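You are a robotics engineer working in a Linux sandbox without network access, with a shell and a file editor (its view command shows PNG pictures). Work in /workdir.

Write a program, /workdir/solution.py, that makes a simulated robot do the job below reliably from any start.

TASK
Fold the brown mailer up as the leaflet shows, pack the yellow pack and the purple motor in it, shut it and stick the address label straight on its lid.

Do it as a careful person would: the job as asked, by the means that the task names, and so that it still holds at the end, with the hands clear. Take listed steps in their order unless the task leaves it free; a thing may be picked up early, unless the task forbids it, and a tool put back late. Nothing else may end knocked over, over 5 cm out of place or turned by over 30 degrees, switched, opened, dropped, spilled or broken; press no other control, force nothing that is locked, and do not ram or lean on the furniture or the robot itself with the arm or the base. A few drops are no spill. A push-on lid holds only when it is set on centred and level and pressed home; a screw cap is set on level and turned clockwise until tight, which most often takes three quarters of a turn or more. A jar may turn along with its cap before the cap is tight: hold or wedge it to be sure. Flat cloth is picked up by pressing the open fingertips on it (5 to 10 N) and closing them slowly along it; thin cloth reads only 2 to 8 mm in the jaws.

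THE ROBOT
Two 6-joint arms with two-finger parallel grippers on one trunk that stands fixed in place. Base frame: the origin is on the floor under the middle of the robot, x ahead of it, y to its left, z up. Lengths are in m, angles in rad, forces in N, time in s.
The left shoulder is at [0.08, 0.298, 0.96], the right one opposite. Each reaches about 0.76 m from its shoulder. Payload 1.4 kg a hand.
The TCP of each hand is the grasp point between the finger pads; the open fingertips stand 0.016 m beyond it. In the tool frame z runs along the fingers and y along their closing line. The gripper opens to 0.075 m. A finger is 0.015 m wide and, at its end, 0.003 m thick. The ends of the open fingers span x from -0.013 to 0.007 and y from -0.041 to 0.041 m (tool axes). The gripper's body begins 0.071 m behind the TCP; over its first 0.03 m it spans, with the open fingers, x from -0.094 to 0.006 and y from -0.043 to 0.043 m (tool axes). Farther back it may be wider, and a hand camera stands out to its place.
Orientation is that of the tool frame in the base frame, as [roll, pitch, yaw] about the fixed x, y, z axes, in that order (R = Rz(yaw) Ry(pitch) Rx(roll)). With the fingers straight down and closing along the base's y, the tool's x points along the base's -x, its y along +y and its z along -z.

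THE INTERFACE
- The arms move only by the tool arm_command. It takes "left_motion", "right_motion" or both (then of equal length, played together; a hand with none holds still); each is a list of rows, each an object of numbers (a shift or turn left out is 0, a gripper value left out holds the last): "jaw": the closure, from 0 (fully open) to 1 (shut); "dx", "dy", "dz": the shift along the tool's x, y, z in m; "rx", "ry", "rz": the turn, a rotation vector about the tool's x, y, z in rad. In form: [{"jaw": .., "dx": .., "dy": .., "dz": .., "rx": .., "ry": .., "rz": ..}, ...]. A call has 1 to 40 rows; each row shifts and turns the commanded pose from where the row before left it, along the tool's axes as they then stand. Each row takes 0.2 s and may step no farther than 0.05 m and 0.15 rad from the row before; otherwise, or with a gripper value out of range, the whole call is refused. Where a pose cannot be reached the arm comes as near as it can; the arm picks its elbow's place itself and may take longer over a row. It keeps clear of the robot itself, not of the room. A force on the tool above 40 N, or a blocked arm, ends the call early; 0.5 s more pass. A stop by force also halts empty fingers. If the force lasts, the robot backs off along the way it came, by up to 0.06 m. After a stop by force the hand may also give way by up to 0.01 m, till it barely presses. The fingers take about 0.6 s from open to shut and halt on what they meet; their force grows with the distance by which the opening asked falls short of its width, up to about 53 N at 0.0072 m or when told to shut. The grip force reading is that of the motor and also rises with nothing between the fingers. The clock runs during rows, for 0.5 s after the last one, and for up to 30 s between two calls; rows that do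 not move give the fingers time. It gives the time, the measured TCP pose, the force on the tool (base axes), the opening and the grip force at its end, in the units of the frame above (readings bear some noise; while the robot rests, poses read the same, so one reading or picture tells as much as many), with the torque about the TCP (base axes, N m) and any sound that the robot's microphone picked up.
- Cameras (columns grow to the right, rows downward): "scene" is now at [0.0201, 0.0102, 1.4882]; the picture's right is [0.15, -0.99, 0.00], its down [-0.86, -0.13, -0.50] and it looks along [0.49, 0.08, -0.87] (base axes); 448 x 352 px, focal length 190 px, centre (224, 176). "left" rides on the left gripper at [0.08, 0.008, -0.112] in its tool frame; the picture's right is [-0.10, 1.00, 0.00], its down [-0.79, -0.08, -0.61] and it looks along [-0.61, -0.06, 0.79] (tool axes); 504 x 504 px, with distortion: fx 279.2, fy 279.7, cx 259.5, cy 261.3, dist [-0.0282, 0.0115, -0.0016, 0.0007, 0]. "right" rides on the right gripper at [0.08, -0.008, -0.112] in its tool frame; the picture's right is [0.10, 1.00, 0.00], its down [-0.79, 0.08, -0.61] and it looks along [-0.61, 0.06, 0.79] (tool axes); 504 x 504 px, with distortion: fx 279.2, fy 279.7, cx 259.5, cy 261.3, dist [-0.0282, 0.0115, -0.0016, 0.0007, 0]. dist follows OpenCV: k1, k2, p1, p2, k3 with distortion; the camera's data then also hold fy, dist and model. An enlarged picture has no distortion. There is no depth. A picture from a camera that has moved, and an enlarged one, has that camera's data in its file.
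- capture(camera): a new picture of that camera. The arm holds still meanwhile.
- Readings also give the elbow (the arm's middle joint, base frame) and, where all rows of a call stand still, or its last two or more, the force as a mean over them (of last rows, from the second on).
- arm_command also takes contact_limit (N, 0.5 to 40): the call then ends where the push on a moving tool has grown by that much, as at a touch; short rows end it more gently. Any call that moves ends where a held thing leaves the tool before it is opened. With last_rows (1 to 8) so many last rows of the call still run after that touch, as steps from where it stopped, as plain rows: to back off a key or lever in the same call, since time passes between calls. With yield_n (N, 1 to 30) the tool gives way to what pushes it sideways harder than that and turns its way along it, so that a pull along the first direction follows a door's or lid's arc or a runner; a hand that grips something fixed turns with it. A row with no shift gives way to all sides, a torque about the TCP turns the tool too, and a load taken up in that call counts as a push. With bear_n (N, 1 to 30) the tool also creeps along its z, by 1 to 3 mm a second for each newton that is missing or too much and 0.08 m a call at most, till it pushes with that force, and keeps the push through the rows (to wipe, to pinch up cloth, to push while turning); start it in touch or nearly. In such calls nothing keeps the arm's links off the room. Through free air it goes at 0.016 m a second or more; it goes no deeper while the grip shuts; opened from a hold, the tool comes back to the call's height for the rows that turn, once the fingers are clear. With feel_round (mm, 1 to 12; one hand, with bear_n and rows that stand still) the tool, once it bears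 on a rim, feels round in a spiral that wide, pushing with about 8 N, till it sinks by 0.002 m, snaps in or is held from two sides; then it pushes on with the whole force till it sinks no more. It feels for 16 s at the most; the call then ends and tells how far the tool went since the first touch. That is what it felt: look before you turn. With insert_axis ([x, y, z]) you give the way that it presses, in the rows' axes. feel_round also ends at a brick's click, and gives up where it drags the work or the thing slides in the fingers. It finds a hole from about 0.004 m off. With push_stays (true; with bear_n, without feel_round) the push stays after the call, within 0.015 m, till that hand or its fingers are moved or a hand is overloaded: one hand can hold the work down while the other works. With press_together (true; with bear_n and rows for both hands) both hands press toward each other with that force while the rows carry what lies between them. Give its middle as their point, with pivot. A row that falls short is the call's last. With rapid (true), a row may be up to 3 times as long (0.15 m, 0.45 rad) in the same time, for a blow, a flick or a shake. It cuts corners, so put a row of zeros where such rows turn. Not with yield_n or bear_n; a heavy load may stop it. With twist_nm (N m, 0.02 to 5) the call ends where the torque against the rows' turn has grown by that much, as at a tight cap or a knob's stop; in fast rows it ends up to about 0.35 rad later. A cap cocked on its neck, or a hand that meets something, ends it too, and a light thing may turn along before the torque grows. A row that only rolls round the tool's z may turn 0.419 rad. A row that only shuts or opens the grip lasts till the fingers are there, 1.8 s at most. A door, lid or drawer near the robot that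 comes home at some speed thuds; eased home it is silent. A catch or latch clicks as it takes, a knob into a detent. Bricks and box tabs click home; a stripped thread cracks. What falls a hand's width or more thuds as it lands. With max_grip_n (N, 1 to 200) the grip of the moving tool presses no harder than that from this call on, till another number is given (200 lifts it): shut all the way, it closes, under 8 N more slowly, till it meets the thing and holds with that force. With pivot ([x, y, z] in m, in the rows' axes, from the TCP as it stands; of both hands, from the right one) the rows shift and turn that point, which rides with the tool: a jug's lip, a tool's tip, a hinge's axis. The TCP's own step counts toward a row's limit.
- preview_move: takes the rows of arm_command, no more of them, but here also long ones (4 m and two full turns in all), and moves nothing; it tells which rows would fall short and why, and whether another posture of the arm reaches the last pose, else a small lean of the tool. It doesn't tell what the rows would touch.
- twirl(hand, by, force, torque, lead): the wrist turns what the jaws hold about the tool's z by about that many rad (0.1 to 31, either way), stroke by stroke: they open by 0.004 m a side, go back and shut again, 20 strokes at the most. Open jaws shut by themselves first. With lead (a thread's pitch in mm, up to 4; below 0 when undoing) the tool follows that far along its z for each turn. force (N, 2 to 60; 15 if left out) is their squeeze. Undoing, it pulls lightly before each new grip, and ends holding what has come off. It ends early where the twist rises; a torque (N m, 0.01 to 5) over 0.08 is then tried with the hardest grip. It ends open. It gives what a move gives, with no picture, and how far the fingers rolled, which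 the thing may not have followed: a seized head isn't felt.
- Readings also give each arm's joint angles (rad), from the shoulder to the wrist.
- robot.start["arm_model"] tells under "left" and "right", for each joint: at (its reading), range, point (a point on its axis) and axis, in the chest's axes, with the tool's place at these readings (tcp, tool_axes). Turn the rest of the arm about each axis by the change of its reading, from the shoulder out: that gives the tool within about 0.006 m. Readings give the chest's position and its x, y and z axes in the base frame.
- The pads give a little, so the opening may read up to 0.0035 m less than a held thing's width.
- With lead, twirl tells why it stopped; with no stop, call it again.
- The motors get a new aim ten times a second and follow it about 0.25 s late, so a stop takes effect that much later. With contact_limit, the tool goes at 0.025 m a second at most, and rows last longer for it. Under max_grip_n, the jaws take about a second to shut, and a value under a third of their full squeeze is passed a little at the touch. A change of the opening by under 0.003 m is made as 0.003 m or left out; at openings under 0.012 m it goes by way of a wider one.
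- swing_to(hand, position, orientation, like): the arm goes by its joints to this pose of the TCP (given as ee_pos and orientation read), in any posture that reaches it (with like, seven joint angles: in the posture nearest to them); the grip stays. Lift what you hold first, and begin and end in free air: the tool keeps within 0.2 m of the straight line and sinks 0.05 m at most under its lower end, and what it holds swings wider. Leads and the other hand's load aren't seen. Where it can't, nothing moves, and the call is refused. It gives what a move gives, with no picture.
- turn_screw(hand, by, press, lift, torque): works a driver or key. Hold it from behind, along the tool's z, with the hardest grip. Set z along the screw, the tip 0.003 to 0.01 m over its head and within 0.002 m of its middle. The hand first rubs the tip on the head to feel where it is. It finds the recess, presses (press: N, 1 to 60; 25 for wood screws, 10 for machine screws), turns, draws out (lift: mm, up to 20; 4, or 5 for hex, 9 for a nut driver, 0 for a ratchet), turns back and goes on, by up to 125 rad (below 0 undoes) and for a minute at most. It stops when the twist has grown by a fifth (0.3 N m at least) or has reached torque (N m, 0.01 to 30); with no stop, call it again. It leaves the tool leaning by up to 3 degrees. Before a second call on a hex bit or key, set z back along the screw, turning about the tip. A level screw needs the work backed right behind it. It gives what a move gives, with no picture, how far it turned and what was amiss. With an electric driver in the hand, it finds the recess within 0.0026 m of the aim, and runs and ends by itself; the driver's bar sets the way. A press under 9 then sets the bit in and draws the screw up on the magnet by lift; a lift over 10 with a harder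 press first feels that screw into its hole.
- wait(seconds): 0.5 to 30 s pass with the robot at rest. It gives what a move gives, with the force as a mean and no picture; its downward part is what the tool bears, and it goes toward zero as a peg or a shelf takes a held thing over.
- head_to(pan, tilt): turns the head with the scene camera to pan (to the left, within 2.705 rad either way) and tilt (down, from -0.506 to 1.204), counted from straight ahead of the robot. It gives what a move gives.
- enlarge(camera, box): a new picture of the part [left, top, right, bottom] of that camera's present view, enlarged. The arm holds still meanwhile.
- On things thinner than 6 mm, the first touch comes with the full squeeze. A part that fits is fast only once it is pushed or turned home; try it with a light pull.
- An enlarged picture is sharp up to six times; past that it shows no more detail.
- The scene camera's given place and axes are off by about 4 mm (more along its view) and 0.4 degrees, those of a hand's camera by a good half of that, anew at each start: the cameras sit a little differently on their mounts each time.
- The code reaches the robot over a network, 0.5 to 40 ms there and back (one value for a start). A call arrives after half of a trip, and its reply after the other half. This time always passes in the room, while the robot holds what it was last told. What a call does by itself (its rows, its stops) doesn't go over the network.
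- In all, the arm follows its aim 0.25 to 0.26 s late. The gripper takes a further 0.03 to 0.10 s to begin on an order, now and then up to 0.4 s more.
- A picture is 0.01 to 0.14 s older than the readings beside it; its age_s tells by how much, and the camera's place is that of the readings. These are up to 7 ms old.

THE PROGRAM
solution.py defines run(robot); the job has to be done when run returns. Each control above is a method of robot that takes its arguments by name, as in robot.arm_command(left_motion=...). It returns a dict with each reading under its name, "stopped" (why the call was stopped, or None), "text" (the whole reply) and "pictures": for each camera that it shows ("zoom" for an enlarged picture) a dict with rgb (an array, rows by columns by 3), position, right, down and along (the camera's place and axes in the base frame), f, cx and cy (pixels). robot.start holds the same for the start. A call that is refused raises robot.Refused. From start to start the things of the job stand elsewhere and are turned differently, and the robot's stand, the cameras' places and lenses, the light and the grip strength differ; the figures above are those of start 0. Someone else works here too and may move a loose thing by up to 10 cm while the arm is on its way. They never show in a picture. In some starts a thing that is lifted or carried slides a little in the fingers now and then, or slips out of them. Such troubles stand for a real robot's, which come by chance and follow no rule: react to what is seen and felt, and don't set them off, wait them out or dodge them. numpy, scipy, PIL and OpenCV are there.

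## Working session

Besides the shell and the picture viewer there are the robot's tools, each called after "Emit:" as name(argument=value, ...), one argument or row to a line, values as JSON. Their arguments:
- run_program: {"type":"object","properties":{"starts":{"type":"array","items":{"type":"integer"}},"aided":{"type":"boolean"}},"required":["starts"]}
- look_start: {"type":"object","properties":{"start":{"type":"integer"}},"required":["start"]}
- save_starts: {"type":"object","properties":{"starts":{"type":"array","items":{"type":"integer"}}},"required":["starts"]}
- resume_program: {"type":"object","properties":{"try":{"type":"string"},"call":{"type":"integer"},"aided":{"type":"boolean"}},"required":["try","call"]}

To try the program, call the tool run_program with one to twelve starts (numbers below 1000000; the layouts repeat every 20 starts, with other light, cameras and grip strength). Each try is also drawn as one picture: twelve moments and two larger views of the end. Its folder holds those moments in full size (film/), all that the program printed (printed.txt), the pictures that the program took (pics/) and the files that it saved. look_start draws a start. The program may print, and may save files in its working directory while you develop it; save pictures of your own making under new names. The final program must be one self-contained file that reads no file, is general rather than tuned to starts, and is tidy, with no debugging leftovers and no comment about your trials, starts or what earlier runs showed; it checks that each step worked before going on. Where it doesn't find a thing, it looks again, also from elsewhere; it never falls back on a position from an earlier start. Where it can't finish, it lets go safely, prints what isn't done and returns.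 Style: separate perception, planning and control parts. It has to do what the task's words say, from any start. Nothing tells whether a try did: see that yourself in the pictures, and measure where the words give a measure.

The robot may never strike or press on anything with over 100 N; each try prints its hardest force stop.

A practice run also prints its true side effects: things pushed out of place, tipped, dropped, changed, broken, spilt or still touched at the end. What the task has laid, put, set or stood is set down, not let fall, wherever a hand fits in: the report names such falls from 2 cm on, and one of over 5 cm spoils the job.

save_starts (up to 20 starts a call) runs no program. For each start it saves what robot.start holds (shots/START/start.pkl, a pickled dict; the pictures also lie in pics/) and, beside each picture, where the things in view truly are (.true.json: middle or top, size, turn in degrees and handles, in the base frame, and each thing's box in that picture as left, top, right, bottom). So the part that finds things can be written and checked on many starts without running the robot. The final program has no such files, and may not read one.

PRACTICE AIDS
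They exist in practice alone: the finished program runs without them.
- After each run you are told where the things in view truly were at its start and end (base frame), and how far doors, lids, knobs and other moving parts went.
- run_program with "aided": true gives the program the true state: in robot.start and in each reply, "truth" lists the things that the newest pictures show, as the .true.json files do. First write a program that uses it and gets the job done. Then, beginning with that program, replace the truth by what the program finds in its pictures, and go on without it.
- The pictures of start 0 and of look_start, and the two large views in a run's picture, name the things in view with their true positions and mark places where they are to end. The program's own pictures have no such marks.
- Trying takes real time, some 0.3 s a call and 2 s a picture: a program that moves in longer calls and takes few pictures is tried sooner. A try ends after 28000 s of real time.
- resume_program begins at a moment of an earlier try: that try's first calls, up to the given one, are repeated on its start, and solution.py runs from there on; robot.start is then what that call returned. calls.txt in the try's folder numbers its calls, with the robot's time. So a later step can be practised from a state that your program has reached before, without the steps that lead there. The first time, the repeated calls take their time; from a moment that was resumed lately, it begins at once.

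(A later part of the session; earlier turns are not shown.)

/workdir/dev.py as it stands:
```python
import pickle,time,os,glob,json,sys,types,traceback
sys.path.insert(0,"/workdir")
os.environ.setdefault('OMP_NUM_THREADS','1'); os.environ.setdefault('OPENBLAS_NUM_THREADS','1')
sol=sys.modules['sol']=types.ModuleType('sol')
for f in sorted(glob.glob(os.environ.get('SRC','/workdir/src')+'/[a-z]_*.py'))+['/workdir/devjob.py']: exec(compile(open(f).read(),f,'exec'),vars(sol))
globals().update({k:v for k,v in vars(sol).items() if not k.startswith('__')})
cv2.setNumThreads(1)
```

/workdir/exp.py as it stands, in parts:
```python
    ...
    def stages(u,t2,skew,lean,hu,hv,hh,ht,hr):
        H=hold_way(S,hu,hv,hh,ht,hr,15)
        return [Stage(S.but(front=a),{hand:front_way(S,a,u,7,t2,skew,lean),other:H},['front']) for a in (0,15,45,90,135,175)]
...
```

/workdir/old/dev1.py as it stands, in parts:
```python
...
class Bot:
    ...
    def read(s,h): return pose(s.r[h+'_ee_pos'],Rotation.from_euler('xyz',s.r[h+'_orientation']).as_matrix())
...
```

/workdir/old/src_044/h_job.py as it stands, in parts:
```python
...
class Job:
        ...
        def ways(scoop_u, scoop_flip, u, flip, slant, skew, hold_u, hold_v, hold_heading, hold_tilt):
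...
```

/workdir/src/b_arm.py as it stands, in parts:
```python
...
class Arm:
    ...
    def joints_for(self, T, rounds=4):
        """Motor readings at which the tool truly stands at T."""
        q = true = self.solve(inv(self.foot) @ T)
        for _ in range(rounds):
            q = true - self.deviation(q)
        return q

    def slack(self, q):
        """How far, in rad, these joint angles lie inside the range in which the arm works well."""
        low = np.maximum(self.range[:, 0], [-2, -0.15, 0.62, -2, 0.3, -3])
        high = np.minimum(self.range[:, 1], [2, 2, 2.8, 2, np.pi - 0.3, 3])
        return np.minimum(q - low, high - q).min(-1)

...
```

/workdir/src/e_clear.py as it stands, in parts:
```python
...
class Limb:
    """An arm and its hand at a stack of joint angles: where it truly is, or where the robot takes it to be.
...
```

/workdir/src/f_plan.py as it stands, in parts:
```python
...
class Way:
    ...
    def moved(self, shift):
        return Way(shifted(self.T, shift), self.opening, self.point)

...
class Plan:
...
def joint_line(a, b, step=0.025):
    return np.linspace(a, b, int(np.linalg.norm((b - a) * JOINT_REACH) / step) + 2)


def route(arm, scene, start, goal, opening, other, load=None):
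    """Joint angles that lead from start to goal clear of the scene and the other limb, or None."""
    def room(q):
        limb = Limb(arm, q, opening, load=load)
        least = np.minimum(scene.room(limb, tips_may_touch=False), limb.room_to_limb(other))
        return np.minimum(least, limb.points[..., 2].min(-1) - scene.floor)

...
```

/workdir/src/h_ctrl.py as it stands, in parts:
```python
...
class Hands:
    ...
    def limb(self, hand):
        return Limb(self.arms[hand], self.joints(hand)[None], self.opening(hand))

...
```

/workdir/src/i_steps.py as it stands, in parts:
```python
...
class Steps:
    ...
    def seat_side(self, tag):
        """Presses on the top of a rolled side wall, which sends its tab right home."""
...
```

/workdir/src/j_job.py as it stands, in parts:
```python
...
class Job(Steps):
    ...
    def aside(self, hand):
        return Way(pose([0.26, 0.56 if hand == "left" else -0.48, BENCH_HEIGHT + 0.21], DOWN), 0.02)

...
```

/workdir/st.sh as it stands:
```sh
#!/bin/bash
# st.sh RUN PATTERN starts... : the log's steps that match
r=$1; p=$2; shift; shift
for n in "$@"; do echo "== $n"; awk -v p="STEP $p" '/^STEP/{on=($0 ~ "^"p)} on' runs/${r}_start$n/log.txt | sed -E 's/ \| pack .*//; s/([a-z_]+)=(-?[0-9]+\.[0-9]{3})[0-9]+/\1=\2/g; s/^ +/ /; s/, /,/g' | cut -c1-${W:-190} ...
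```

```bash
cd /workdir && sed -n 139,168p runs/076_start14/log.txt | sed -E 's/ \| pack .*//; s/([a-z_]+)=(-?[0-9]+\.[0-9]{3})[0-9]+/\1=\2/g; s/^ +/ /; s/, /,/g; s/feL.*innerL=[0-9]+//' | cut -c1-200; cat > t3.py <<'E'
exec(open('/workdir/dev.py').read())
for n,c in ((12,288),(16,293)):
    j=pickle.load(open(glob.glob(f'runs/076_start{n}/mark_{c}_*')[0],'rb'))
    def perform(s): j.s=s
    j.perform=perform; j.chosen=lambda w,p,e:p
    j.seat_side('R'); w=j.s.stages[-1].ways['right']; a=j.arms['right']
    q=a.joints_for(w.T); g=a.joints_for(j.aside('right').T); print(q,a.slack(q),g, j.scene.blocks['feeder'][0][:3,3])
    for dz in (0,-.007):
        q=a.joints_for(w.moved(dz*Z).T)
        L=Limb(a,np.array([q,g]),.02); print(j.scene.room(L,tips_may_touch=False))
        r=route(a,j.scene,q,g,0.02,j.hands.limb('left')); print(r)
    r=route(a,j.scene,g,a.joints_for(j.s.stages[0].ways['right'].T),0.0,j.hands.limb('left')); print(r)
    Q=joint_line(q,g); print((j.scene.room(Limb(a,Q,.02),tips_may_touch=False)*1e3).round())
E
python t3.py
```

```text
STEP roll_side R try 0 call 256 t=647
 plan roll the side wall right v=0.002 lean=36.6 first_lean=23.3 first_across=48.7 across=34 hold_u=0.049 hold_skew=-26.6 hold_flip=0.354 room 8 cost 15 8s 
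 1 c259 r o12 e[2,-6,0] F[0,-1,0] l o30 e[2,2,2] F[0,0,0] | 486 -25 -105.0 front=88 back=89 
 2 c261 r o12 e[2,-6,0] F[0,0,0] l o3 e[2,3,1] F[0,-1,0] | 486 -25 -105.0 front=88 back=89 
 3 c262 r o12 e[2,-6,0] F[0,-1,0] l o3 e[2,3,1] F[-1,1,12] | 486 -24 -104.0 front=88 back=89 
 7 c263 r o12 e[0,2,2] F[0,0,-2] l o3 e[-2,2,1] F[0,1,6] | 483 -24 -104.0 front=89 back=89  outerR=22 topR=8 innerR=8
 8 c264 r o12 e[-1,2,2] F[-1,-1,-1] l o3 e[-1,3,1] F[1,0,14] | 483 -24 -104.0 front=89 back=89  outerR=22 topR=9 innerR=8
 18 c265 r o36 e[3,3,8] F[-2,-1,4] l o3 e[-1,4,1] F[0,0,14] | 485 -22 -103.0 front=89 back=88  feR=89 beR=89 outerR=89 topR=98 innerR=45 wingR=150
 19 c266 r o29 e[1,2,2] F[-1,-1,2] l o3 e[-1,4,1] F[0,0,14] | 485 -22 -103.0 front=89 back=88  feR=89 beR=89 outerR=89 topR=98 innerR=62
 20 c267 r o24 e[1,4,6] F[-3,-2,5] l o3 e[-1,4,1] F[1,0,12] | 485 -22 -103.0 front=89 back=88  feR=90 beR=90 outerR=90 topR=92 innerR=70
 21 c268 r o15 e[2,5,5] F[-3,-1,4] l o3 e[-1,4,1] F[0,0,15] | 485 -22 -103.0 front=89 back=88  feR=90 beR=90 outerR=90 topR=71 innerR=102
 TEXT 269 arm_command ['stopped in row 1 (right hand): the held thing left the tool; the commanded pose is now the measured one']
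 22 c270 r o9 e[2,3,6] F[-2,-3,5] l o3 e[0,4,0] F[0,2,15] | 485 -21 -103.0 front=89 back=88  feR=90 beR=90 outerR=90 topR=68 innerR=112
 stroke c271 r o18 e[1,0,1] F[0,4,4] l o3 e[0,4,0] F[0,2,15] | 485 -21 -103.0 front=89 back=88  feR=90 beR=90 outerR=90 topR=70 innerR=107
 eased c272 r o18 e[0,1,0] F[0,2,3] l o3 e[0,4,0] F[-1,2,14] | 485 -21 -103.0 front=89 back=88  feR=90 beR=90 outerR=90 topR=70 innerR=107
 TEXT 274 arm_command ['heard: click']
 stroke c274 r o18 e[-2,-1,-1] F[1,6,5] l o3 e[0,4,0] F[0,1,13] | 485 -21 -103.0 front=89 back=88  feR=89 beR=89 outerR=90 topR=80 innerR=100
 eased c275 r o18 e[-2,-2,-4] F[0,3,6] l o3 e[0,4,0] F[1,1,12] | 485 -21 -103.0 front=89 back=88  feR=90 beR=90 outerR=90 topR=80 innerR=100
 23 c276 r o30 e[-5,-8,-5] F[-2,-3,1] l o3 e[0,4,0] F[0,0,14] | 485 -21 -103.0 front=89 back=88  feR=90 beR=89 outerR=90 topR=80 innerR=99
 24 c277 r o30 e[-1,-1,-3] F[1,0,-1] l o3 e[0,4,0] F[0,2,15] | 485 -21 -103.0 front=89 back=89  feR=90 outerR=90 topR=80 innerR=99 wingR=83
 28 c278 r o30 e[-2,-1,-3] F[2,0,1] l o30 e[-3,1,-4] F[0,0,-1] | 485 -21 -104.0 front=89 back=89  feR=90 outerR=90 topR=80 innerR=99 wingR=83
 look p282 492 -21 -103.6 front=88 back=88  feR=89 beR=83 outerR=88 topR=90(!80) innerR=90 wingR=84 
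STEP seat_side R try 0 call 283 t=700
 plan seat the side wall right v=-0.010 tilt=25 flip=-0.993 room 16 cost 5 0s 
 1 c286 r o0 e[2,0,4] F[-1,0,1] | 485 -21 -104.0 front=89 back=89 outerL=90 topL=90 feR=90 beR=90 outerR=90 topR=80 innerR=99 wingR=83
 2 c288 r o0 e[-3,3,-3] F[0,2,15] | 485 -21 -104.0 front=89 back=89 outerL=90 topL=90 feR=89 beR=89 outerR=90 topR=90 innerR=89 wingR=83
 4 c289 r o0 e[1,-1,-3] F[1,0,-1] | 485 -21 -104.0 front=89 back=89 outerL=90 topL=90 feR=89 beR=89 outerR=90 topR=90 innerR=89 wingR=83
 look p291 493 -22 -102.7 front=88 back=88  feR=89 beR=83 outerR=89 topR=90 innerR=90 wingR=80 
STEP pack pack try 0 call 292 t=716
 plan move the mailer right u=0.028 skew=0.007 flip=-0.492 room 19 cost 2 4s 
[ 0.9068  1.0101  0.7576  1.2189  1.7132 -0.744 ] 0.13755900760869577 [-0.6213  0.1748  1.743   1.2664  1.5633 -0.5311] [ 0.3821 -0.2841  0.7912]
[0.0269 0.03  ]
None
[0.0265 0.03  ]
None
[array([ 0.7456,  0.8237,  0.7004,  1.3604,  1.7491, -0.7259]), array([ 0.9128,  0.9931,  0.7057,  1.3215,  1.7304, -0.7781]), array([ 0.9071,  1.0093,  0.7989,  1.1785,  1.7132, -0.7437])]
[26. 15.  6. -3.  6. 26. 30. 30. 30. 30. 30. 30. 30. 30. 30. 30. 30. 30. 30. 30. 30. 30. 30. 30. 30. 30. 30. 30. 30. 30. 30. 30. 30. 30. 30. 30.]
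[ 0.9957  1.0148  0.7637  1.1562  1.8385 -0.6113] 0.1436797400461225 [-0.6278  0.1589  1.7898  1.2141  1.5607 -0.6112] [ 0.49   -0.1449  0.7977]
[0.03 0.03]
None
[0.03 0.03]
None
[array([ 0.78  ,  0.8717,  0.7185,  1.3765,  1.8323, -0.6005]), array([ 0.9465,  0.9159,  0.707 ,  1.2404,  1.8685, -0.6128]), array([ 0.996 ,  1.0144,  0.804 ,  1.1162,  1.8386, -0.611 ])]
[30. 20.  9. -3. -2. 13. 26. 30. 30. 30. 30. 30. 30. 30. 30. 30. 30. 30. 30. 30. 30. 30. 30. 30. 30. 30. 30. 30. 30. 30. 30. 30. 30. 30. 30. 30. 30. 30.]
```

```bash
cd /workdir && sed -n 5,46p runs/076_start17/log.txt | sed -E 's/ \| pack .*//; s/([a-z_]+)=(-?[0-9]+\.[0-9]{3})[0-9]+/\1=\2/g; s/^ +/ /; s/, /,/g; s/feL.*innerL=[0-9]+//' | cut -c1-190
```

```text
STEP begin try 0 call 62 t=95
 plan raise the front wall right scoop_u=-0.066 tilt=7 u=-0.062 flip=0.427 skew=-13.7 hold_u=-0.015 hold_v=0.096 hold_heading=231 hold_tilt=38.5 room 9 cost 24 6s 
 3 c65 r o60 e[1,1,3] F[-2,-1,1] l o60 e[-1,6,-3] F[2,-1,19] | 492 -43 32.0
 5 c66 r o60 e[0,1,-2] F[-1,0,7] l o60 e[-1,5,-2] F[1,0,19] | 492 -43 32.0
 8 c67 r o60 e[-1,4,-1] F[4,-5,4] l o60 e[0,3,-1] F[-1,2,20] | 492 -43 32.0
 14 c68 r o60 e[1,0,-7] F[8,-4,2] l o60 e[0,3,-1] F[-2,1,21] | 492 -43 32.0 tip=28 front=8 back=27
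 17 c69 r o60 e[0,2,1] F[-2,-1,2] l o60 e[-1,3,-2] F[-2,3,19] | 492 -43 32.0 back=4
 18 c70 r o60 e[-3,5,-1] F[6,-4,1] l o60 e[-1,3,-2] F[-2,1,19] | 492 -43 32.0
 24 c71 r o40 e[-6,5,-11] F[6,0,0] l o60 e[-1,3,-2] F[-2,1,21] | 491 -44 32.0 tip=55 front=7 back=54
 25 c72 r o20 e[0,-5,-7] F[-2,-2,-2] l o60 e[0,5,-1] F[-1,1,17] | 491 -44 32.0 tip=60 front=6 back=57
 26 c74 r o2 e[-3,0,-5] F[-1,-1,0] l o60 e[0,5,-1] F[1,0,15] | 492 -44 32.0 tip=58 front=23 back=56
 27 c76 r o2 e[-6,5,-4] F[1,-1,0] l o60 e[0,5,-1] F[-1,1,16] | 492 -44 32.0 tip=81 front=11 back=78
 31 c77 r o2 e[-5,3,-2] F[-2,-1,1] l o60 e[1,-2,-4] F[4,1,0] | 492 -44 32.0 tip=60 front=16 back=59
 35 c79 r o2 e[1,-4,-6] F[2,0,4] l o60 e[2,0,-3] F[0,0,0] | 496 -47 32.0 front=94 back=28
 38 c80 r o50 e[0,2,-6] F[0,0,0] l o60 e[2,0,-3] F[0,0,0] | 493 -49 32.0 tip=30 front=48 back=31
 look p82 486 -60 32.5 tip=31 front=47 back=32 
STEP crease_front try 0 call 83 t=149
 plan fold the front wall right u=0.048 follow=0.074 hold_u=0.057 hold_v=0.042 heading=19.7 tilt=23.8 roll=-301 hold_heading=316 hold_tilt=45.9 room 14 cost 35 7s 
 3 c86 r o0 e[0,4,1] F[-2,1,0] l o40 e[-3,8,0] F[0,0,21] | 495 -52 33.0 front=47 back=28
 10 c88 r o0 e[-4,1,-6] F[5,-5,7] l o40 e[-3,9,-1] F[-2,1,22] | 494 -51 33.0 front=146 back=27 feL=-27 feR=-27
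 17 c89 r o0 e[-1,1,-6] F[2,1,-2] l o40 e[1,0,-3] F[-1,0,0] | 494 -50 33.0 tip=31 front=87 back=31 feL=-13 feR=-13
 look p91 485 -59 33.1 tip=35 front=95(!87) back=36 feL=0(!-13) 
STEP crease_back try 0 call 92 t=191
 plan fold the back wall right first_u=0.071 last_u=0.062 first_v=0.183 last_v=0.167 follow=0.059 hold_u=0.174 heading=-41.8 tilt=42.6 roll=-50 hold_heading=386 hold_tilt=-38.4 last_heading=
 plan fold the back wall left first_u=0.086 last_u=0.054 first_v=0.17 last_v=0.198 follow=0.124 hold_u=0.195 heading=298 tilt=46.8 roll=211 hold_heading=101 hold_tilt=46.6 last_heading=344 l
 plan move the mailer left u=-0.028 skew=-4.58 flip=0.401 room 19 cost 10 2s 
 1 c95 l o26 e[-4,2,3] F[-4,3,0] | 494 -51 33.0 tip=28 front=87 back=31 feL=-13 feR=-13
 2 c97 l o0 e[-3,1,2] F[-2,0,1] | 494 -50 33.0 tip=31 front=86 back=31 feL=-13 feR=-13
 TROUBLE Trouble the jaws missed the front wall
 look p105 485 -61 33.4 tip=34 front=95(!83) back=35 feL=-2(!-13) 
STEP crease_back try 1 call 106 t=231
 plan fold the back wall right first_u=0.061 last_u=0.036 first_v=0.181 last_v=0.199 follow=0.069 hold_u=0.142 heading=-19.1 tilt=30.4 roll=-50.8 hold_heading=216 hold_tilt=47 last_heading=3
 plan fold the back wall left first_u=0.084 last_u=0.058 first_v=0.18 last_v=0.185 follow=0.079 hold_u=0.195 heading=323 tilt=46.3 roll=235 hold_heading=55.7 hold_tilt=24 last_heading=295 la
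 plan move the mailer left u=-0.028 skew=-8.42 flip=0.33 room 19 cost 10 3s 
 1 c109 l o26 e[1,1,1] F[-2,2,0] | 494 -53 34.0 tip=27 front=83 back=31 feL=-13 feR=-13
 2 c111 l o0 e[2,0,1] F[0,-1,0] | 495 -53 34.0 tip=32 front=83 back=32 feL=-13 feR=-13
 TROUBLE Trouble the jaws missed the front wall
 look p119 487 -65 34.5 tip=34 front=95(!81) back=35 feL=-1(!-13) beR=4 
STEP crease_back try 2 call 120 t=271
 plan fold the back wall right first_u=0.060 last_u=0.045 first_v=0.174 last_v=0.2 follow=0.302 hold_u=0.172 heading=15.4 tilt=69.4 roll=-142 hold_heading=416 hold_tilt=-48 last_heading=-28.
 plan fold the back wall left first_u=0.056 last_u=0.040 first_v=0.175 last_v=0.194 follow=0.163 hold_u=0.195 heading=332 tilt=58 roll=224 hold_heading=-79.6 hold_tilt=-34.5 last_heading=328
 plan move the mailer left u=-0.028 skew=-5.05 flip=1 room 19 cost 10 2s 
```

```bash
cd /workdir && W=230 ./st.sh 076 '(roll_side R|set_back_wall 87)' 19 | sed -E 's/feL.*innerL=[0-9]+//' | head -70
```

```text
== 19
STEP set_back_wall 87 try 0 call 192 t=499
 plan set the back wall's lean right hold_u=0.044 hold_skew=-4.07 hold_flip=1 u=0.1 heading=142 tilt=53.5 roll=-136 room 19 cost 11 5s 
 1 c195 r o0 e[1,0,-1] F[0,0,0] l o30 e[0,-3,4] F[0,0,2] | 439 -6 -85.0 front=82 back=67 feL=93 beL=88 feR=91 beR=87 wingR=65
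 2 c197 r o0 e[1,0,-1] F[0,0,1] l o3 e[0,-3,3] F[-1,2,1] | 439 -6 -85.0 front=81 back=67 feL=93 beL=88 feR=91 beR=87 wingR=65
 3 c198 r o0 e[1,0,-1] F[0,0,0] l o3 e[0,-3,4] F[-3,2,13] | 439 -6 -85.0 front=87 back=67 feL=93 beL=88 feR=91 beR=87 wingR=65
 5 c200 r o0 e[-2,0,-2] F[1,-1,-1] l o3 e[-1,-3,4] F[-1,0,14] | 439 -6 -85.0 front=87 back=79 feL=93 beL=88 feR=91 beR=87 wingR=72
 11 c201 r o0 e[1,0,-2] F[1,0,0] l o30 e[-2,2,-4] F[0,1,-2] | 439 -6 -85.0 front=83 back=79 feL=93 beL=88 feR=91 beR=87 wingR=65
 look p203 436 -5 -85.6 front=82 back=79 feL=95 beL=87 feR=91 beR=87 wingR=65 
STEP set_back_wall 87 try 1 call 204 t=528
 plan set the back wall's lean right hold_u=0.035 hold_skew=-4.99 hold_flip=0.917 u=0.1 heading=182 tilt=50.1 roll=-150 room 19 cost 11 5s 
 1 c207 r o0 e[2,-1,0] F[0,0,0] l o30 e[0,-1,1] F[0,0,0] | 439 -6 -85.0 front=83 back=79 feL=93 beL=88 feR=91 beR=87 wingR=65
 2 c209 r o0 e[2,-1,0] F[-1,0,0] l o3 e[0,-1,1] F[0,0,2] | 439 -6 -85.0 front=81 back=79 feL=93 beL=88 feR=91 beR=87 wingR=65
 3 c210 r o0 e[2,-1,0] F[0,0,0] l o3 e[-2,-1,0] F[-2,0,12] | 438 -6 -85.0 front=87 back=79 feL=93 beL=88 feR=91 beR=87 wingR=65
 5 c212 r o0 e[-1,1,-2] F[1,-1,0] l o3 e[-1,-2,0] F[0,1,14] | 438 -7 -85.0 front=87 back=82 feL=93 beL=88 feR=91 beR=87 wingR=72
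 11 c213 r o0 e[-2,0,-2] F[-1,0,0] l o30 e[0,0,-3] F[0,0,0] | 438 -6 -85.0 front=84 back=81 feL=93 beL=88 feR=91 beR=87 wingR=65
 look p215 435 -5 -85.7 front=85 back=81 feL=95 beL=88 feR=91 beR=87 wingR=65 
STEP set_back_wall 87 try 2 call 216 t=558
 plan set the back wall's lean right hold_u=0.035 hold_skew=-4.43 hold_flip=0.926 u=0.1 heading=179 tilt=58.7 roll=-170 room 19 cost 11 5s 
 1 c219 r o0 e[-3,1,-1] F[-1,0,0] l o30 e[0,1,2] F[0,0,-1] | 438 -6 -85.0 front=84 back=81 feL=93 beL=88 feR=91 beR=87 wingR=65
 2 c221 r o0 e[-3,1,-1] F[-1,1,1] l o3 e[0,1,1] F[0,-1,2] | 439 -6 -85.0 front=85 back=81 feL=93 beL=88 feR=91 beR=87 wingR=65
 3 c222 r o0 e[-3,1,-1] F[0,1,0] l o3 e[-1,1,1] F[-1,1,11] | 439 -6 -85.0 front=88 back=80 feL=93 beL=88 feR=91 beR=87 wingR=65
 5 c224 r o0 e[-1,1,-4] F[1,0,0] l o3 e[0,0,1] F[-1,1,13] | 439 -6 -85.0 front=88 back=83 feL=93 beL=88 feR=91 beR=87 wingR=72
 11 c225 r o0 e[-1,1,0] F[-1,1,0] l o30 e[0,1,-5] F[0,0,-1] | 438 -6 -85.0 front=84 back=83 feL=93 beL=88 feR=91 beR=87 wingR=65
 look p227 435 -5 -85.5 front=83 back=82 feL=95 beL=87 feR=91 beR=88 wingR=66 
STEP roll_side R try 0 call 283 t=713
 plan roll the side wall right v=-0.025 lean=28.9 first_lean=35 first_across=45 across=35 hold_u=0.050 hold_skew=-26.1 hold_flip=0.332 room -6 cost 161 7s 
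 plan roll the side wall right v=-0.005 lean=38.8 first_lean=28.6 first_across=52.3 across=31 hold_u=0.047 hold_skew=-25.1 hold_flip=0.517 room -2 cost 52 14s ELSEWHERE 557 71 -88.9 fro
 TROUBLE NoRoom no room to roll the side wall
 look p288 458 -54 -95.1 front=85(!88) back=87  feR=91 beR=88 wingR=66 
STEP roll_side R try 1 call 289 t=740
 plan roll the side wall right v=-0.025 lean=28.9 first_lean=35 first_across=45 across=34.6 hold_u=0.050 hold_skew=-25.4 hold_flip=0.802 room -6 cost 152 8s 
 plan roll the side wall right v=-0.003 lean=40.1 first_lean=18.8 first_across=48.5 across=27.8 hold_u=0.053 hold_skew=-21.5 hold_flip=0.554 room -1 cost 49 16s ELSEWHERE 532 63 -90.0 fro
 plan move the mailer left u=-0.028 skew=-0.012 flip=0.013 room 19 cost 2 3s 
 1 c292 l o26 e[0,-3,4] F[1,-1,0] | 461 -55 -95.0 front=88 back=88  feR=91 beR=87
 2 c294 l o2 e[0,-2,2] F[0,-2,0] | 461 -55 -95.0 front=88 back=88  feR=91 beR=87
 7 c295 l o2 e[-3,-1,3] F[0,0,1] | 530 62 -90.0 front=88 back=88  feR=91 beR=87
 9 c296 l o25 e[-2,1,-1] F[-2,1,-1] | 530 62 -90.0 front=88 back=88  feR=91 wingR=65
 TROUBLE Postponed 
 look p302 527 62 -90.3 front=88 back=88  feR=90 beR=88 wingR=66 
STEP roll_side R try 1 call 303 t=789
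 plan roll the side wall right v=0.000 lean=42.4 first_lean=4.68 first_across=51.5 across=26.2 hold_u=0.054 hold_skew=-20.9 hold_flip=0.137 room -1 cost 50 10s 
 plan roll the side wall right v=0.000 lean=42.4 first_lean=7.06 first_across=51 across=26.3 hold_u=0.054 hold_skew=-21.4 hold_flip=0.559 room -1 cost 50 13s ELSEWHERE 499 54 -89.7 fro
 1 c306 r o12 e[-1,2,3] F[1,0,1] l o30 e[2,0,1] F[-3,0,0] | 530 62 -90.0 front=88 back=88 
 2 c308 r o12 e[-1,3,3] F[0,-1,0] l o3 e[0,0,0] F[0,1,0] | 532 62 -90.0 front=89 back=88 
 3 c309 r o12 e[-1,3,3] F[0,0,1] l o3 e[1,1,1] F[0,0,14] | 530 63 -90.0 front=89 back=88 
 7 c310 r o12 e[-1,3,0] F[2,0,-2] l o3 e[-2,0,1] F[-2,1,1] | 528 62 -90.0 front=89 back=88  outerR=22 topR=8 innerR=7
 8 c311 r o12 e[-2,3,-1] F[1,-2,-1] l o3 e[-1,0,1] F[0,1,11] | 528 62 -90.0 front=89 back=88  outerR=22 topR=8 innerR=8
 TEXT 312 arm_command ['stopped in row 18 (right hand): the force on the tool passed its limit at 40 N (the readings are from after the stop); the commanded pose is now the measured one']
 TROUBLE Trouble stopped in row 18 (right hand): the force on the tool passed its limit at 40 N (the readings are from after the stop); the commanded pose is now the measured one
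 look p324 528 71 -88.2 front=89 back=87  feR=90 beR=88 outerR=46 wingR=68 
STEP roll_side R try 2 call 325 t=848
 plan roll the side wall right v=-0.001 lean=41.3 first_lean=35 first_across=52.1 across=25 hold_u=0.054 hold_skew=-21.1 hold_flip=0.58 room -2 cost 52 6s 
 plan roll the side wall right v=-0.001 lean=41.2 first_lean=35 first_across=51.3 across=25 hold_u=0.054 hold_skew=-21.2 hold_flip=0.901 room -2 cost 50 11s ELSEWHERE 472 -0 -89.9 fro
 1 c328 r o20 e[-1,-2,1] F[0,0,0] l o30 e[2,1,1] F[-3,2,1] | 531 71 -88.0 front=90 back=89  outerR=46
 2 c330 r o20 e[-1,-2,1] F[1,-1,0] l o3 e[1,1,0] F[-1,0,0] | 532 71 -88.0 front=90 back=89  outerR=47
 3 c331 r o20 e[-1,-2,1] F[0,-1,1] l o3 e[1,1,1] F[1,-1,13] | 532 72 -88.0 front=90 back=89  outerR=47
 5 c332 r o20 e[1,-2,4] F[0,1,0] l o3 e[1,1,1] F[1,0,12] | 532 72 -88.0 front=90 back=90  outerR=46 wingR=66
 15 c333 r o36 e[-1,5,2] F[-1,0,2] l o3 e[2,1,1] F[0,0,13] | 534 76 -86.0 front=88 back=88  feR=90 beR=90 outerR=90 topR=99 innerR=47
 16 c334 r o29 e[-1,5,4] F[-1,-1,3] l o3 e[2,1,1] F[0,1,14] | 534 76 -86.0 front=88 back=88  feR=90 beR=90 outerR=90 topR=99 innerR=56
 17 c335 r o24 e[-1,6,9] F[-3,-1,6] l o3 e[1,2,1] F[0,1,12] | 534 76 -86.0 front=88 back=88  feR=90 beR=90 outerR=90 topR=95 innerR=65
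 18 c336 r o18 e[-1,7,8] F[-5,-3,7] l o3 e[1,2,1] F[1,1,11] | 534 76 -86.0 front=88 back=88  feR=90 beR=90 outerR=90 topR=78 innerR=90
 TEXT 337 arm_command ['stopped in row 1 (right hand): the held thing left the tool; the commanded pose is now the measured one']
 19 c338 r o9 e[0,3,8] F[-3,-2,6] l o3 e[3,3,1] F[1,1,9] | 534 77 -86.0 front=88 back=88  feR=90 beR=90 outerR=90 topR=69 innerR=111
 TEXT 339 arm_command ["right hand out of reach,approached as far as the arm can: row 1 (row 1: the arm can't take that pose from this posture; short by 0.0 m and 0.07 rad)"]
 stroke c340 r o18 e[10,5,12] F[-1,5,8] l o3 e[2,3,1] F[-1,0,11] | 535 76 -87.0 front=88 back=88  feR=89 beR=89 outerR=89 topR=75 innerR=97
 eased c341 r o18 e[10,6,11] F[-2,1,7] l o3 e[2,3,1] F[0,1,12] | 535 76 -87.0 front=88 back=88  feR=89 beR=89 outerR=89 topR=74 innerR=97
 stroke c343 r o18 e[11,2,9] F[-3,5,10] l o3 e[3,2,1] F[0,0,12] | 534 76 -87.0 front=88 back=87  feR=89 beR=89 outerR=90 topR=71 innerR=104
 eased c344 r o18 e[11,4,11] F[-3,1,8] l o3 e[3,2,1] F[0,1,12] | 534 76 -87.0 front=88 back=87  feR=89 beR=89 outerR=90 topR=71 innerR=104
 stroke c346 r o18 e[11,2,8] F[-5,7,12] l o3 e[2,2,1] F[-1,1,11] | 534 75 -87.0 front=88 back=86  feR=89 beR=89 outerR=90 topR=72 innerR=102
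```

```bash
cd /workdir && for n in 0 2 4 12 14 15 16 18 19; do awk '/^STEP/{on=($0 ~ "^STEP fold_ear back")} on' runs/076_start$n/log.txt | grep -E "plan fold the back|^ +17 " | grep -v ELSEW | tac | awk '/^ +17 /{print; getline; print}' | tac | sed -E 's/ +plan fold the back_ear//; s/hold_u.*hold_flip=[-0-9.]*//; s/([a-z_]+)=(-?[0-9]+\.[0-9]{3})[0-9]+/\1=\2/g; s/^ +17 c[0-9]+ . o0 (e\[[^]]*\]).*\|/   -> \1/; s/first_/f/g; s/last_/l/g; s/heading/h/g; s/front=[0-9]*//; s/fe[LR]=[-0-9]*//g' | paste - - | sed "s/^/$n /" | cut -c1-230; done
```

```text
0 L left  h=6.03 tilt=43 roll=-55.2 lh=44.6 ltilt=32.8 lroll=-19.8 turn_at=75.3 v=0.070 room 9 cost 17 7s 	   -> e[7, 31, -6] 452 86 -72.0  back=86  beL=68 
0 L left  h=9.49 tilt=42.1 roll=-39 lh=33.1 ltilt=41.9 lroll=-18.8 turn_at=91.7 v=0.072 room 17 cost 8 9s 	   -> e[2, 3, 3] 452 86 -71.0  back=70  beL=153 
0 R right  h=156 tilt=44.3 roll=-132 lh=152 ltilt=31.9 lroll=-180 turn_at=57.8 v=0.071 room 8 cost 16 7s 	   -> e[6, 2, 5] 451 86 -71.0  back=64  beL=85  beR=160
2 L left  h=336 tilt=55.4 roll=90.1 lh=389 ltilt=48 lroll=220 turn_at=86.6 v=0.064 room 7 cost 24 8s 	   -> e[3, 4, 3] 508 6 -35.0  back=67 beL=155
2 R right  h=129 tilt=53.7 roll=-147 lh=120 ltilt=40.5 lroll=-98.6 turn_at=99.3 v=0.071 room 1 cost 43 5s 	   -> e[3, 4, 6] 445 78 -53.0  back=61 beL=87 beR=150
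4 L left  h=-3.87 tilt=46.4 roll=-72.5 lh=33.8 ltilt=41.6 lroll=-1.71 turn_at=56.1 v=0.070 room 9 cost 16 8s 	   -> e[2, 1, 2] 450 190 -83.0  back=79 beL=164
4 R right  h=171 tilt=55.2 roll=-110 lh=101 ltilt=48 lroll=-107 turn_at=74.9 v=0.071 room 9 cost 21 7s 	   -> e[7, -2, 5] 527 209 -99.0  back=61 beL=92 beR=150 wingR=8
12 L left  h=9.22 tilt=42.1 roll=-68.2 lh=29.1 ltilt=43.4 lroll=-10.6 turn_at=50 v=0.074 room 9 cost 21 4s 	   -> e[23, 20, -2] 419 21 -97.0  back=94  beL=54 
12 L left  h=21 tilt=36.4 roll=-16.9 lh=28.1 ltilt=40.2 lroll=-5.66 turn_at=87.1 v=0.064 room 17 cost 6 7s 	   -> e[4, 1, 3] 412 29 -92.0  back=72  beL=162 
12 R right  h=201 tilt=47.1 roll=-89.6 lh=101 ltilt=47.6 lroll=-107 turn_at=61.9 v=0.073 room 11 cost 15 8s 	   -> e[4, -1, 5] 415 36 -89.0  back=66  beL=90  beR=142
14 L left  h=5.31 tilt=48.1 roll=-65.7 lh=30.4 ltilt=43.3 lroll=-9.16 turn_at=55.7 v=0.069 room 9 cost 13 8s 	   -> e[5, 3, 5] 521 -16 -87.0  back=75 beL=160
14 R right  h=169 tilt=52.5 roll=-114 lh=98.8 ltilt=48 lroll=-106 turn_at=73.4 v=0.071 room 9 cost 17 7s 	   -> e[7, 1, 6] 501 34 -88.0  back=61 beL=89 beR=153 wingR=23
15 L left  h=-7.36 tilt=48.9 roll=-76.3 lh=75.2 ltilt=48 lroll=-72.8 turn_at=70.5 v=0.070 room 13 cost 11 7s 	   -> e[2, 8, 1] 547 48 -72.0  back=72 beL=138
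15 R right  h=153 tilt=50.6 roll=-132 lh=101 ltilt=47.1 lroll=-90.9 turn_at=97.5 v=0.071 room 9 cost 17 6s 	   -> e[6, 1, 5] 507 160 -82.0  back=61 beL=76 beR=144
16 L left  h=7.35 tilt=46.2 roll=-65.3 lh=34 ltilt=37.6 lroll=-0.403 turn_at=66.6 v=0.064 room 9 cost 14 6s 	   -> e[4, 3, 3] 468 170 -82.0  back=75 beL=163
16 R right  h=165 tilt=53.9 roll=-115 lh=111 ltilt=48 lroll=-107 turn_at=75.2 v=0.071 room 9 cost 22 7s 	   -> e[6, -2, 5] 484 229 -88.0  back=62 beL=91 beR=143 wingR=9
18 L left  h=9.57 tilt=49.8 roll=-63 lh=60.3 ltilt=47.3 lroll=-88.7 turn_at=80.7 v=0.071 room 8 cost 17 6s 	   -> e[17, 28, 3] 506 -64 -90.0  back=77  beL=90 wingL=-18 
18 L left  h=39.3 tilt=50.2 roll=-91.3 lh=52.7 ltilt=46.6 lroll=-90.7 turn_at=65.7 v=0.064 room 18 cost 6 7s 	   -> e[6, 1, 4] 503 -62 -89.0  back=69  beL=161 wingL=-18 
18 R right  h=219 tilt=43.9 roll=-90.5 lh=109 ltilt=48 lroll=-114 turn_at=50.4 v=0.073 room 11 cost 15 6s 	   -> e[-2, -9, -1] 506 17 -116.0  back=65  beL=90  beR=143 wingR=74
19 L left  h=3.7 tilt=58 roll=-260 lh=3.86 ltilt=48 lroll=-237 turn_at=78 v=0.072 room 2 cost 41 6s 	   -> e[7, 3, 3] 440 -91 -73.0  back=61 beL=157
19 R right  h=166 tilt=42.5 roll=-129 lh=90.4 ltilt=34.2 lroll=-93.3 turn_at=81.8 v=0.067 room 9 cost 28 7s 	   -> e[8, -4, 4] 443 -80 -69.0  back=67 beL=88 beR=123 wingR=117
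19 R right  h=155 tilt=58 roll=-117 lh=142 ltilt=48 lroll=-138 turn_at=100 v=0.064 room 9 cost 11 8s 	   -> e[5, 0, 1] 440 -6 -85.0  back=64 beL=88 beR=156 wingR=65
```

```bash
cd /workdir && tail -9 runs/076_start19/log.txt | sed -E 's/ \| pack .*//; s/([a-z_]+)=(-?[0-9]+\.[0-9]{3})[0-9]+/\1=\2/g; s/^ +/ /; s/, /,/g; s/feL.*innerL=[0-9]+//' | cut -c1-190; grep -n -A22 "STEP roll_side . try [12]" runs/07[3-6]_start*/log.txt | grep -E "STEP| 1 c| 1[0-9] c|look|TROUBLE" | grep -v "076_start19" | sed -E 's/ \| pack .*//; s/runs.//; s/.log.txt.[0-9]+. */ /; s/, /,/g; s/[fb]e[LR]=[-0-9(!)]+ //g; s/F\[[^]]*\]//g' | cut -c1-170 | head -40
```

```text
 eased c344 r o18 e[11,4,11] F[-3,1,8] l o3 e[3,2,1] F[0,1,12] | 534 76 -87.0 front=88 back=87  feR=89 beR=89 outerR=90 topR=71 innerR=104
 stroke c346 r o18 e[11,2,8] F[-5,7,12] l o3 e[2,2,1] F[-1,1,11] | 534 75 -87.0 front=88 back=86  feR=89 beR=89 outerR=90 topR=72 innerR=102
 eased c347 r o18 e[11,4,9] F[-5,1,9] l o3 e[2,2,1] F[0,0,10] | 534 75 -87.0 front=88 back=86  feR=89 beR=89 outerR=90 topR=72 innerR=103
 20 c349 r o30 e[5,2,7] F[-1,0,1] l o3 e[2,2,1] F[0,1,12] | 534 75 -87.0 front=88 back=88  feR=89 beR=89 outerR=88 topR=73 innerR=86
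 21 c350 r o30 e[-5,-7,-5] F[1,1,-1] l o3 e[1,3,1] F[0,0,13] | 532 73 -88.0 front=89 back=90  feR=89 outerR=55 topR=54 innerR=61 wingR=83
 25 c351 r o30 e[-4,-7,-5] F[0,0,0] l o30 e[-2,1,-6] F[-1,-1,-1] | 531 73 -88.0 front=89 back=89  feR=89 outerR=55 topR=54 innerR=61 wingR=83
 look p355 528 73 -88.5 front=89 back=89  feR=90 beR=90 outerR=56 topR=48 innerR=70 wingR=85 
STEP roll_side R try 3 call 356 t=914
STOP ('roll_side',('R',)) t=914 cpu=333
073_start0 STEP roll_side R try 1 call 343 t=763
073_start0 plan roll the side wall right v=0.00323 lean=34.5 first_lean=33.8 first_across=45 across=25 hold_u=0.0459 hold_skew=-27.2 hold_flip=0.527 room 11 cost 11 4s 
073_start0 plan roll the side wall right v=0.00377 lean=34.9 first_lean=35 first_across=45 across=25 hold_u=0.0504 hold_skew=-24.9 hold_flip=0.841 room 11 cost 7 6s ELSEW
073_start0 plan move the mailer right u=0.028 skew=-0.00622 flip=-0.649 room 19 cost 1 2s 
073_start0 1 c346 r o26 e[-2,-13,-11]  | 446 23 -90.0 front=88 back=89 outerL=90 topL=90 innerL=90 outerR=51 topR=53 innerR=60
073_start0 TROUBLE Postponed 
073_start0 look p358 475 33 -89.9 front=87 back=89 outerL=89 topL=90 innerL=90 outerR=48 topR=52 innerR=63 
073_start0 STEP roll_side R try 1 call 359 t=797
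073_start0 plan roll the side wall right v=0.00479 lean=35.5 first_lean=32.2 first_across=45 across=25.3 hold_u=0.0487 hold_skew=-25.5 hold_flip=0.236 room 11 cost 8 6s 
073_start0 1 c362 r o12 e[-5,-12,-10]  l o30 e[1,1,4]  | 474 34 -90.0 front=88 back=89 outerL=90 topL=90 innerL=90 outerR=50 topR=53 innerR=59
073_start0 12 c367 r o57 e[22,10,45]  l o3 e[1,10,6]  | 477 38 -89.0 tip=11 front=89 back=100 outerL=90 topL=90 innerL=90 outerR=64 topR=-7 innerR=123
073_start0 TROUBLE Trouble the fingers did not get round the side wall
073_start0 look p377 474 39 -90.1 front=87 back=89 outerL=89 topL=90 innerL=90 outerR=47 topR=33 innerR=58 
073_start0 STEP roll_side R try 2 call 378 t=831
073_start0 plan roll the side wall right v=2.58e-05 lean=32.4 first_lean=35 first_across=46.3 across=30.3 hold_u=0.0419 hold_skew=-27.4 hold_flip=1 room 11 cost 7 6s 
073_start0 plan roll the side wall right v=5.96e-05 lean=32.4 first_lean=35 first_across=45 across=30.6 hold_u=0.042 hold_skew=-27.3 hold_flip=0.689 room 11 cost 7 8s ELS
073_start0 1 c381 r o12 e[-4,-13,-13]  l o30 e[2,0,5]  | 474 38 -91.0 front=89 back=89 outerL=90 topL=91 innerL=89 outerR=48 topR=23 innerR=67
073_start0 12 c386 r o62 e[6,5,18]  l o3 e[2,3,4]  | 477 43 -89.0 front=91 back=94 outerL=90 topL=91 innerL=89 outerR=68 innerR=115
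073_start0 13 c387 r o62 e[7,10,23]  l o3 e[3,4,4]  | 477 45 -88.0 front=91 back=94 outerL=90 topL=91 innerL=89 outerR=71 innerR=114
073_start0 14 c388 r o63 e[7,12,26]  l o3 e[3,4,4]  | 477 45 -88.0 front=91 back=94 outerL=90 topL=91 innerL=89 outerR=71 innerR=113
073_start0 15 c389 r o63 e[8,18,24]  l o3 e[3,4,4]  | 478 45 -88.0 front=90 back=94 outerL=90 topL=91 innerL=89 outerR=72 innerR=113
073_start0 16 c390 r o63 e[8,18,24]  l o3 e[3,4,4]  | 478 46 -88.0 front=90 back=94 outerL=90 topL=91 innerL=89 outerR=72 innerR=113
073_start0 17 c400 r o63 e[10,12,17]  l o3 e[4,4,2]  | 480 48 -88.0 front=90 back=91 outerL=90 topL=91 innerL=89 outerR=78 innerR=112
073_start0 18 c401 r o63 e[23,-13,-19]  l o3 e[-18,-2,7]  | 448 15 -95.0 tip=16 front=91 back=108 outerL=90 topL=91 innerL=89 outerR=66 innerR=113
073_start0 TROUBLE Trouble the mailer is not in sight
073_start8 STEP roll_side R try 1 call 292 t=685
073_start8 plan roll the side wall right v=-0.00375 lean=30.6 first_lean=10.4 first_across=53.7 across=28.5 hold_u=0.0515 hold_skew=-24.6 hold_flip=0.0312 room 10 cost 12
073_start8 plan move the mailer left u=-0.028 skew=-1.79e-05 flip=0.813 room 19 cost 1 3s 
073_start8 1 c295 l o26 e[-1,-2,3]  | 456 5 -99.0 front=89 back=89 outerL=90 topL=92 innerL=87 beR=86
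073_start8 TROUBLE Postponed 
073_start8 look p305 479 166 -80.8 front=88 back=88 outerL=89 topL=90 innerL=90 wingR=6 
073_start8 STEP roll_side R try 1 call 306 t=728
073_start8 plan roll the side wall right v=6.73e-05 lean=32.4 first_lean=6.91 first_across=53.3 across=31.5 hold_u=0.0518 hold_skew=-24.1 hold_flip=0.171 room 11 cost 10 
073_start8 1 c309 r o12 e[0,0,-3]  l o30 e[1,0,1]  | 474 169 -81.0 front=89 back=89 outerL=90 topL=92 innerL=87
073_start8 18 c315 r o36 e[-4,3,-3]  l o3 e[-2,1,0]  | 470 170 -80.0 front=89 back=89 outerL=90 topL=92 innerL=87 outerR=89 topR=98 innerR=51
073_start8 19 c316 r o28 e[-4,2,-4]  l o3 e[-2,1,0]  | 470 170 -80.0 front=89 back=89 outerL=90 topL=92 innerL=87 outerR=89 topR=98 innerR=62
073_start8 look p333 477 166 -81.2 front=88 back=88 outerL=90 topL=90 innerL=90 outerR=89 topR=90 innerR=90 wingR=6 
073_start8 STEP seat_side R try 0 call 334 t=780
```

```bash
cd /workdir && for n in 0 2 4 12 14 15 16 18 19; do awk -v n=$n '/^STEP/{on=($2=="roll_side"||$2=="seat_side"); tag=$3; st=$2} on&&/plan seat/&&!/ELSEW/{printf " [%s %s %s]",$7,$8,$9} on&&/click/{printf " CLICK"} on&&($1=="stroke"||(st=="seat_side"&&($1=="1"||$1=="2"||$1=="4"))){match($0,"top" tag "=[0-9]+"); t=substr($0,RSTART+5,RLENGTH-5); match($0,/e\[[^]]*\]/); e=substr($0,RSTART+1,RLENGTH-1); gsub(/ /,"",e); match($0,/front=[0-9]+ back=[0-9]+/); fb=substr($0,RSTART,RLENGTH); gsub(/[a-z=]/,"",fb); printf " %s%s",($1=="stroke"?"s":""),t; if($1=="2") printf "%s(%s)",e,fb; if($1=="4") print "  <-",n,tag}' runs/076_start$n/log.txt; echo; done | grep . | cut -c1-200
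```

```text
 s69 s80 CLICK s80 [v=0 tilt=7.86 flip=0.967] 81 90[-4,-1,-4](88 89) 90  <- 0 L
 CLICK s80 [v=-0.02 tilt=25 flip=-0.457] 81 89[-3,0,-2](89 89) 89  <- 0 R
 s70 s79 CLICK s80 [v=0 tilt=5.12 flip=-1] 80 92[-3,3,-2](90 89) 92  <- 2 L
 s80 CLICK [v=-0.00891 tilt=25 flip=-0.657] 80 90[-3,0,0](89 89) 90  <- 2 R
 s69 s78 s79 [v=0 tilt=0.248 flip=-0.464] 79 CLICK 83[-4,3,-4](82 88) 84  <- 4 L
 CLICK s84 [v=0 tilt=17.5 flip=1] 84 84[27,1,30](89 90) [v=0 tilt=17.5 flip=0.496] 84 84[27,0,33](89 90) [v=0 tilt=17.5 flip=1] 84 84[26,-1,28](89 90)
 s71 CLICK s80 [v=0 tilt=7.47 flip=0.393] 81 90[-4,1,-3](88 89) 90  <- 12 L
 s69 s79 CLICK s80 [v=0 tilt=13.9 flip=-0.61] 82 90[-3,1,-1](89 89) 90  <- 12 R
 CLICK s81 [v=0 tilt=3.69 flip=-0.967] 81 90[-4,3,-3](88 89) 90  <- 14 L
 s70 CLICK s80 [v=-0.0105 tilt=25 flip=-0.993] 80 90[-3,3,-3](89 89) 90  <- 14 R
 s71 s72 s73 [v=0 tilt=0 flip=-0.852] 72 78[-2,2,-2](82 82) 78  <- 15 L
 s75 s77 s80 CLICK [v=-0.00529 tilt=25 flip=-0.345] 80 88[-4,0,-1](89 89) 88  <- 15 R
 CLICK s81 [v=0 tilt=3.78 flip=-0.512] 82 91[-3,2,-3](88 89) 91  <- 16 L
 CLICK s81 [v=0 tilt=20.2 flip=-0.875] 81 91[-2,-1,-2](89 89) 91  <- 16 R
 s70 s76 s78 [v=0 tilt=0 flip=-0.852] 80 CLICK 87[-2,2,-3](83 89) 91  <- 18 L
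 s69 s73 s78 [v=-0.00981 tilt=25 flip=-0.476] 79 CLICK 90[-4,0,-3](89 89) 90  <- 18 R
 s74 s77 s77 [v=0 tilt=2.43 flip=0.653] 77 CLICK 89[-2,-1,-2](88 87) 89  <- 19 L
 s75 s71 s72
```

```bash
cd /workdir && for n in 0 2 4 12 14 15 16 18 19; do awk -v n=$n '/^STEP/{on=($2=="roll_side"); tag=$3} on&&/plan roll/&&!/ELSEW/{p=$7" "$8} on&&$1=="stroke"&&!seen[tag]++{match($0,"top" tag "=[0-9]+ inner" tag "=[0-9]+"); t=substr($0,RSTART,RLENGTH); match($0,/e\[[^]]*\] F\[[^]]*\]/); e=substr($0,RSTART,RLENGTH); gsub(/, /,",",e); match($0,/[-0-9]+ [-0-9]+ [-0-9.]+ front=[0-9]+ back=[0-9]+/); fb=substr($0,RSTART,RLENGTH); print n,tag,p,e,fb,t}' runs/076_start$n/log.txt; done; grep -o "topL=[0-9]*" runs/076_start15/log.txt | uniq | tr '\n' ' ' | cut -c1-300
```

```text
0 L v=-0.00243 lean=29.1 e[-3,0,0] F[-2,-4,5] 450 41 -88.0 front=88 back=86 topL=69 innerL=109
0 R v=-0.00142 lean=31.4 e[-3,-7,-4] F[1,7,4] 492 212 -76.0 front=89 back=89 topR=80 innerR=100
2 L v=1.99e-07 lean=30.5 e[-1,2,1] F[1,-5,3] 478 63 -91.0 front=88 back=86 topL=70 innerL=107
2 R v=-0.00176 lean=31 e[-1,-7,-3] F[-3,4,3] 456 214 -73.0 front=88 back=89 topR=80 innerR=100
4 L v=-1.5e-05 lean=31.3 e[-5,3,-1] F[-2,-4,3] 506 182 -88.0 front=88 back=88 topL=69 innerL=109
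4 R v=0.005 lean=35.6 e[-3,-13,0] F[1,8,5] 504 186 -82.0 front=89 back=91 topR=84 innerR=97
12 L v=-0.00256 lean=29 e[1,-3,4] F[1,-6,5] 415 29 -91.0 front=88 back=86 topL=71 innerL=104
12 R v=-0.00079 lean=31.4 e[0,-3,2] F[0,7,4] 454 159 -80.0 front=89 back=88 topR=69 innerR=110
14 L v=-3.98e-05 lean=28.3 e[-1,4,0] F[-1,-4,3] 488 -25 -104.0 front=88 back=88 topL=81 innerL=100
14 R v=0.00283 lean=36.6 e[1,0,1] F[0,4,4] 485 -21 -103.0 front=89 back=88 topR=70 innerR=107
15 L v=-0.0186 lean=18.3 e[0,2,1] F[0,-5,4] 507 151 -85.0 front=88 back=81 topL=71 innerL=109
15 R v=0.005 lean=28 e[0,-5,0] F[1,8,3] 505 157 -85.0 front=88 back=83 topR=75 innerR=105
16 L v=-0.00845 lean=25.8 e[-4,5,-2] F[0,-4,2] 486 226 -88.0 front=87 back=87 topL=81 innerL=100
16 R v=-0.0126 lean=26.3 e[2,3,3] F[0,4,4] 449 174 -88.0 front=89 back=89 topR=81 innerR=100
18 L v=-0.0123 lean=21.4 e[-1,4,2] F[-2,-4,3] 504 20 -115.0 front=88 back=85 topL=70 innerL=106
18 R v=-0.00174 lean=38 e[0,-1,5] F[0,4,3] 501 83 -88.0 front=89 back=88 topR=69 innerR=110
19 L v=-0.0155 lean=17.9 e[0,5,1] F[0,-4,3] 461 -59 -95.0 front=88 back=83 topL=74 innerL=107
19 R v=-0.00119 lean=41.3 e[10,5,12] F[-1,5,8] 535 76 -87.0 front=88 back=88 topR=75 innerR=97
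topL=8 topL=10 topL=82 topL=81 topL=80 topL=70 topL=69 topL=71 topL=72 topL=73 topL=72 topL=90 topL=72 topL=78 topL=90 topL=78 topL=90 topL=78 topL=90 topL=78 topL=90 topL=78 topL=90 topL=78 topL=90 topL=78 topL=90 topL=78 topL=90 topL=78 topL=90 topL=78 topL=90 topL=78 topL=90 topL=78 topL=90 topL=
```

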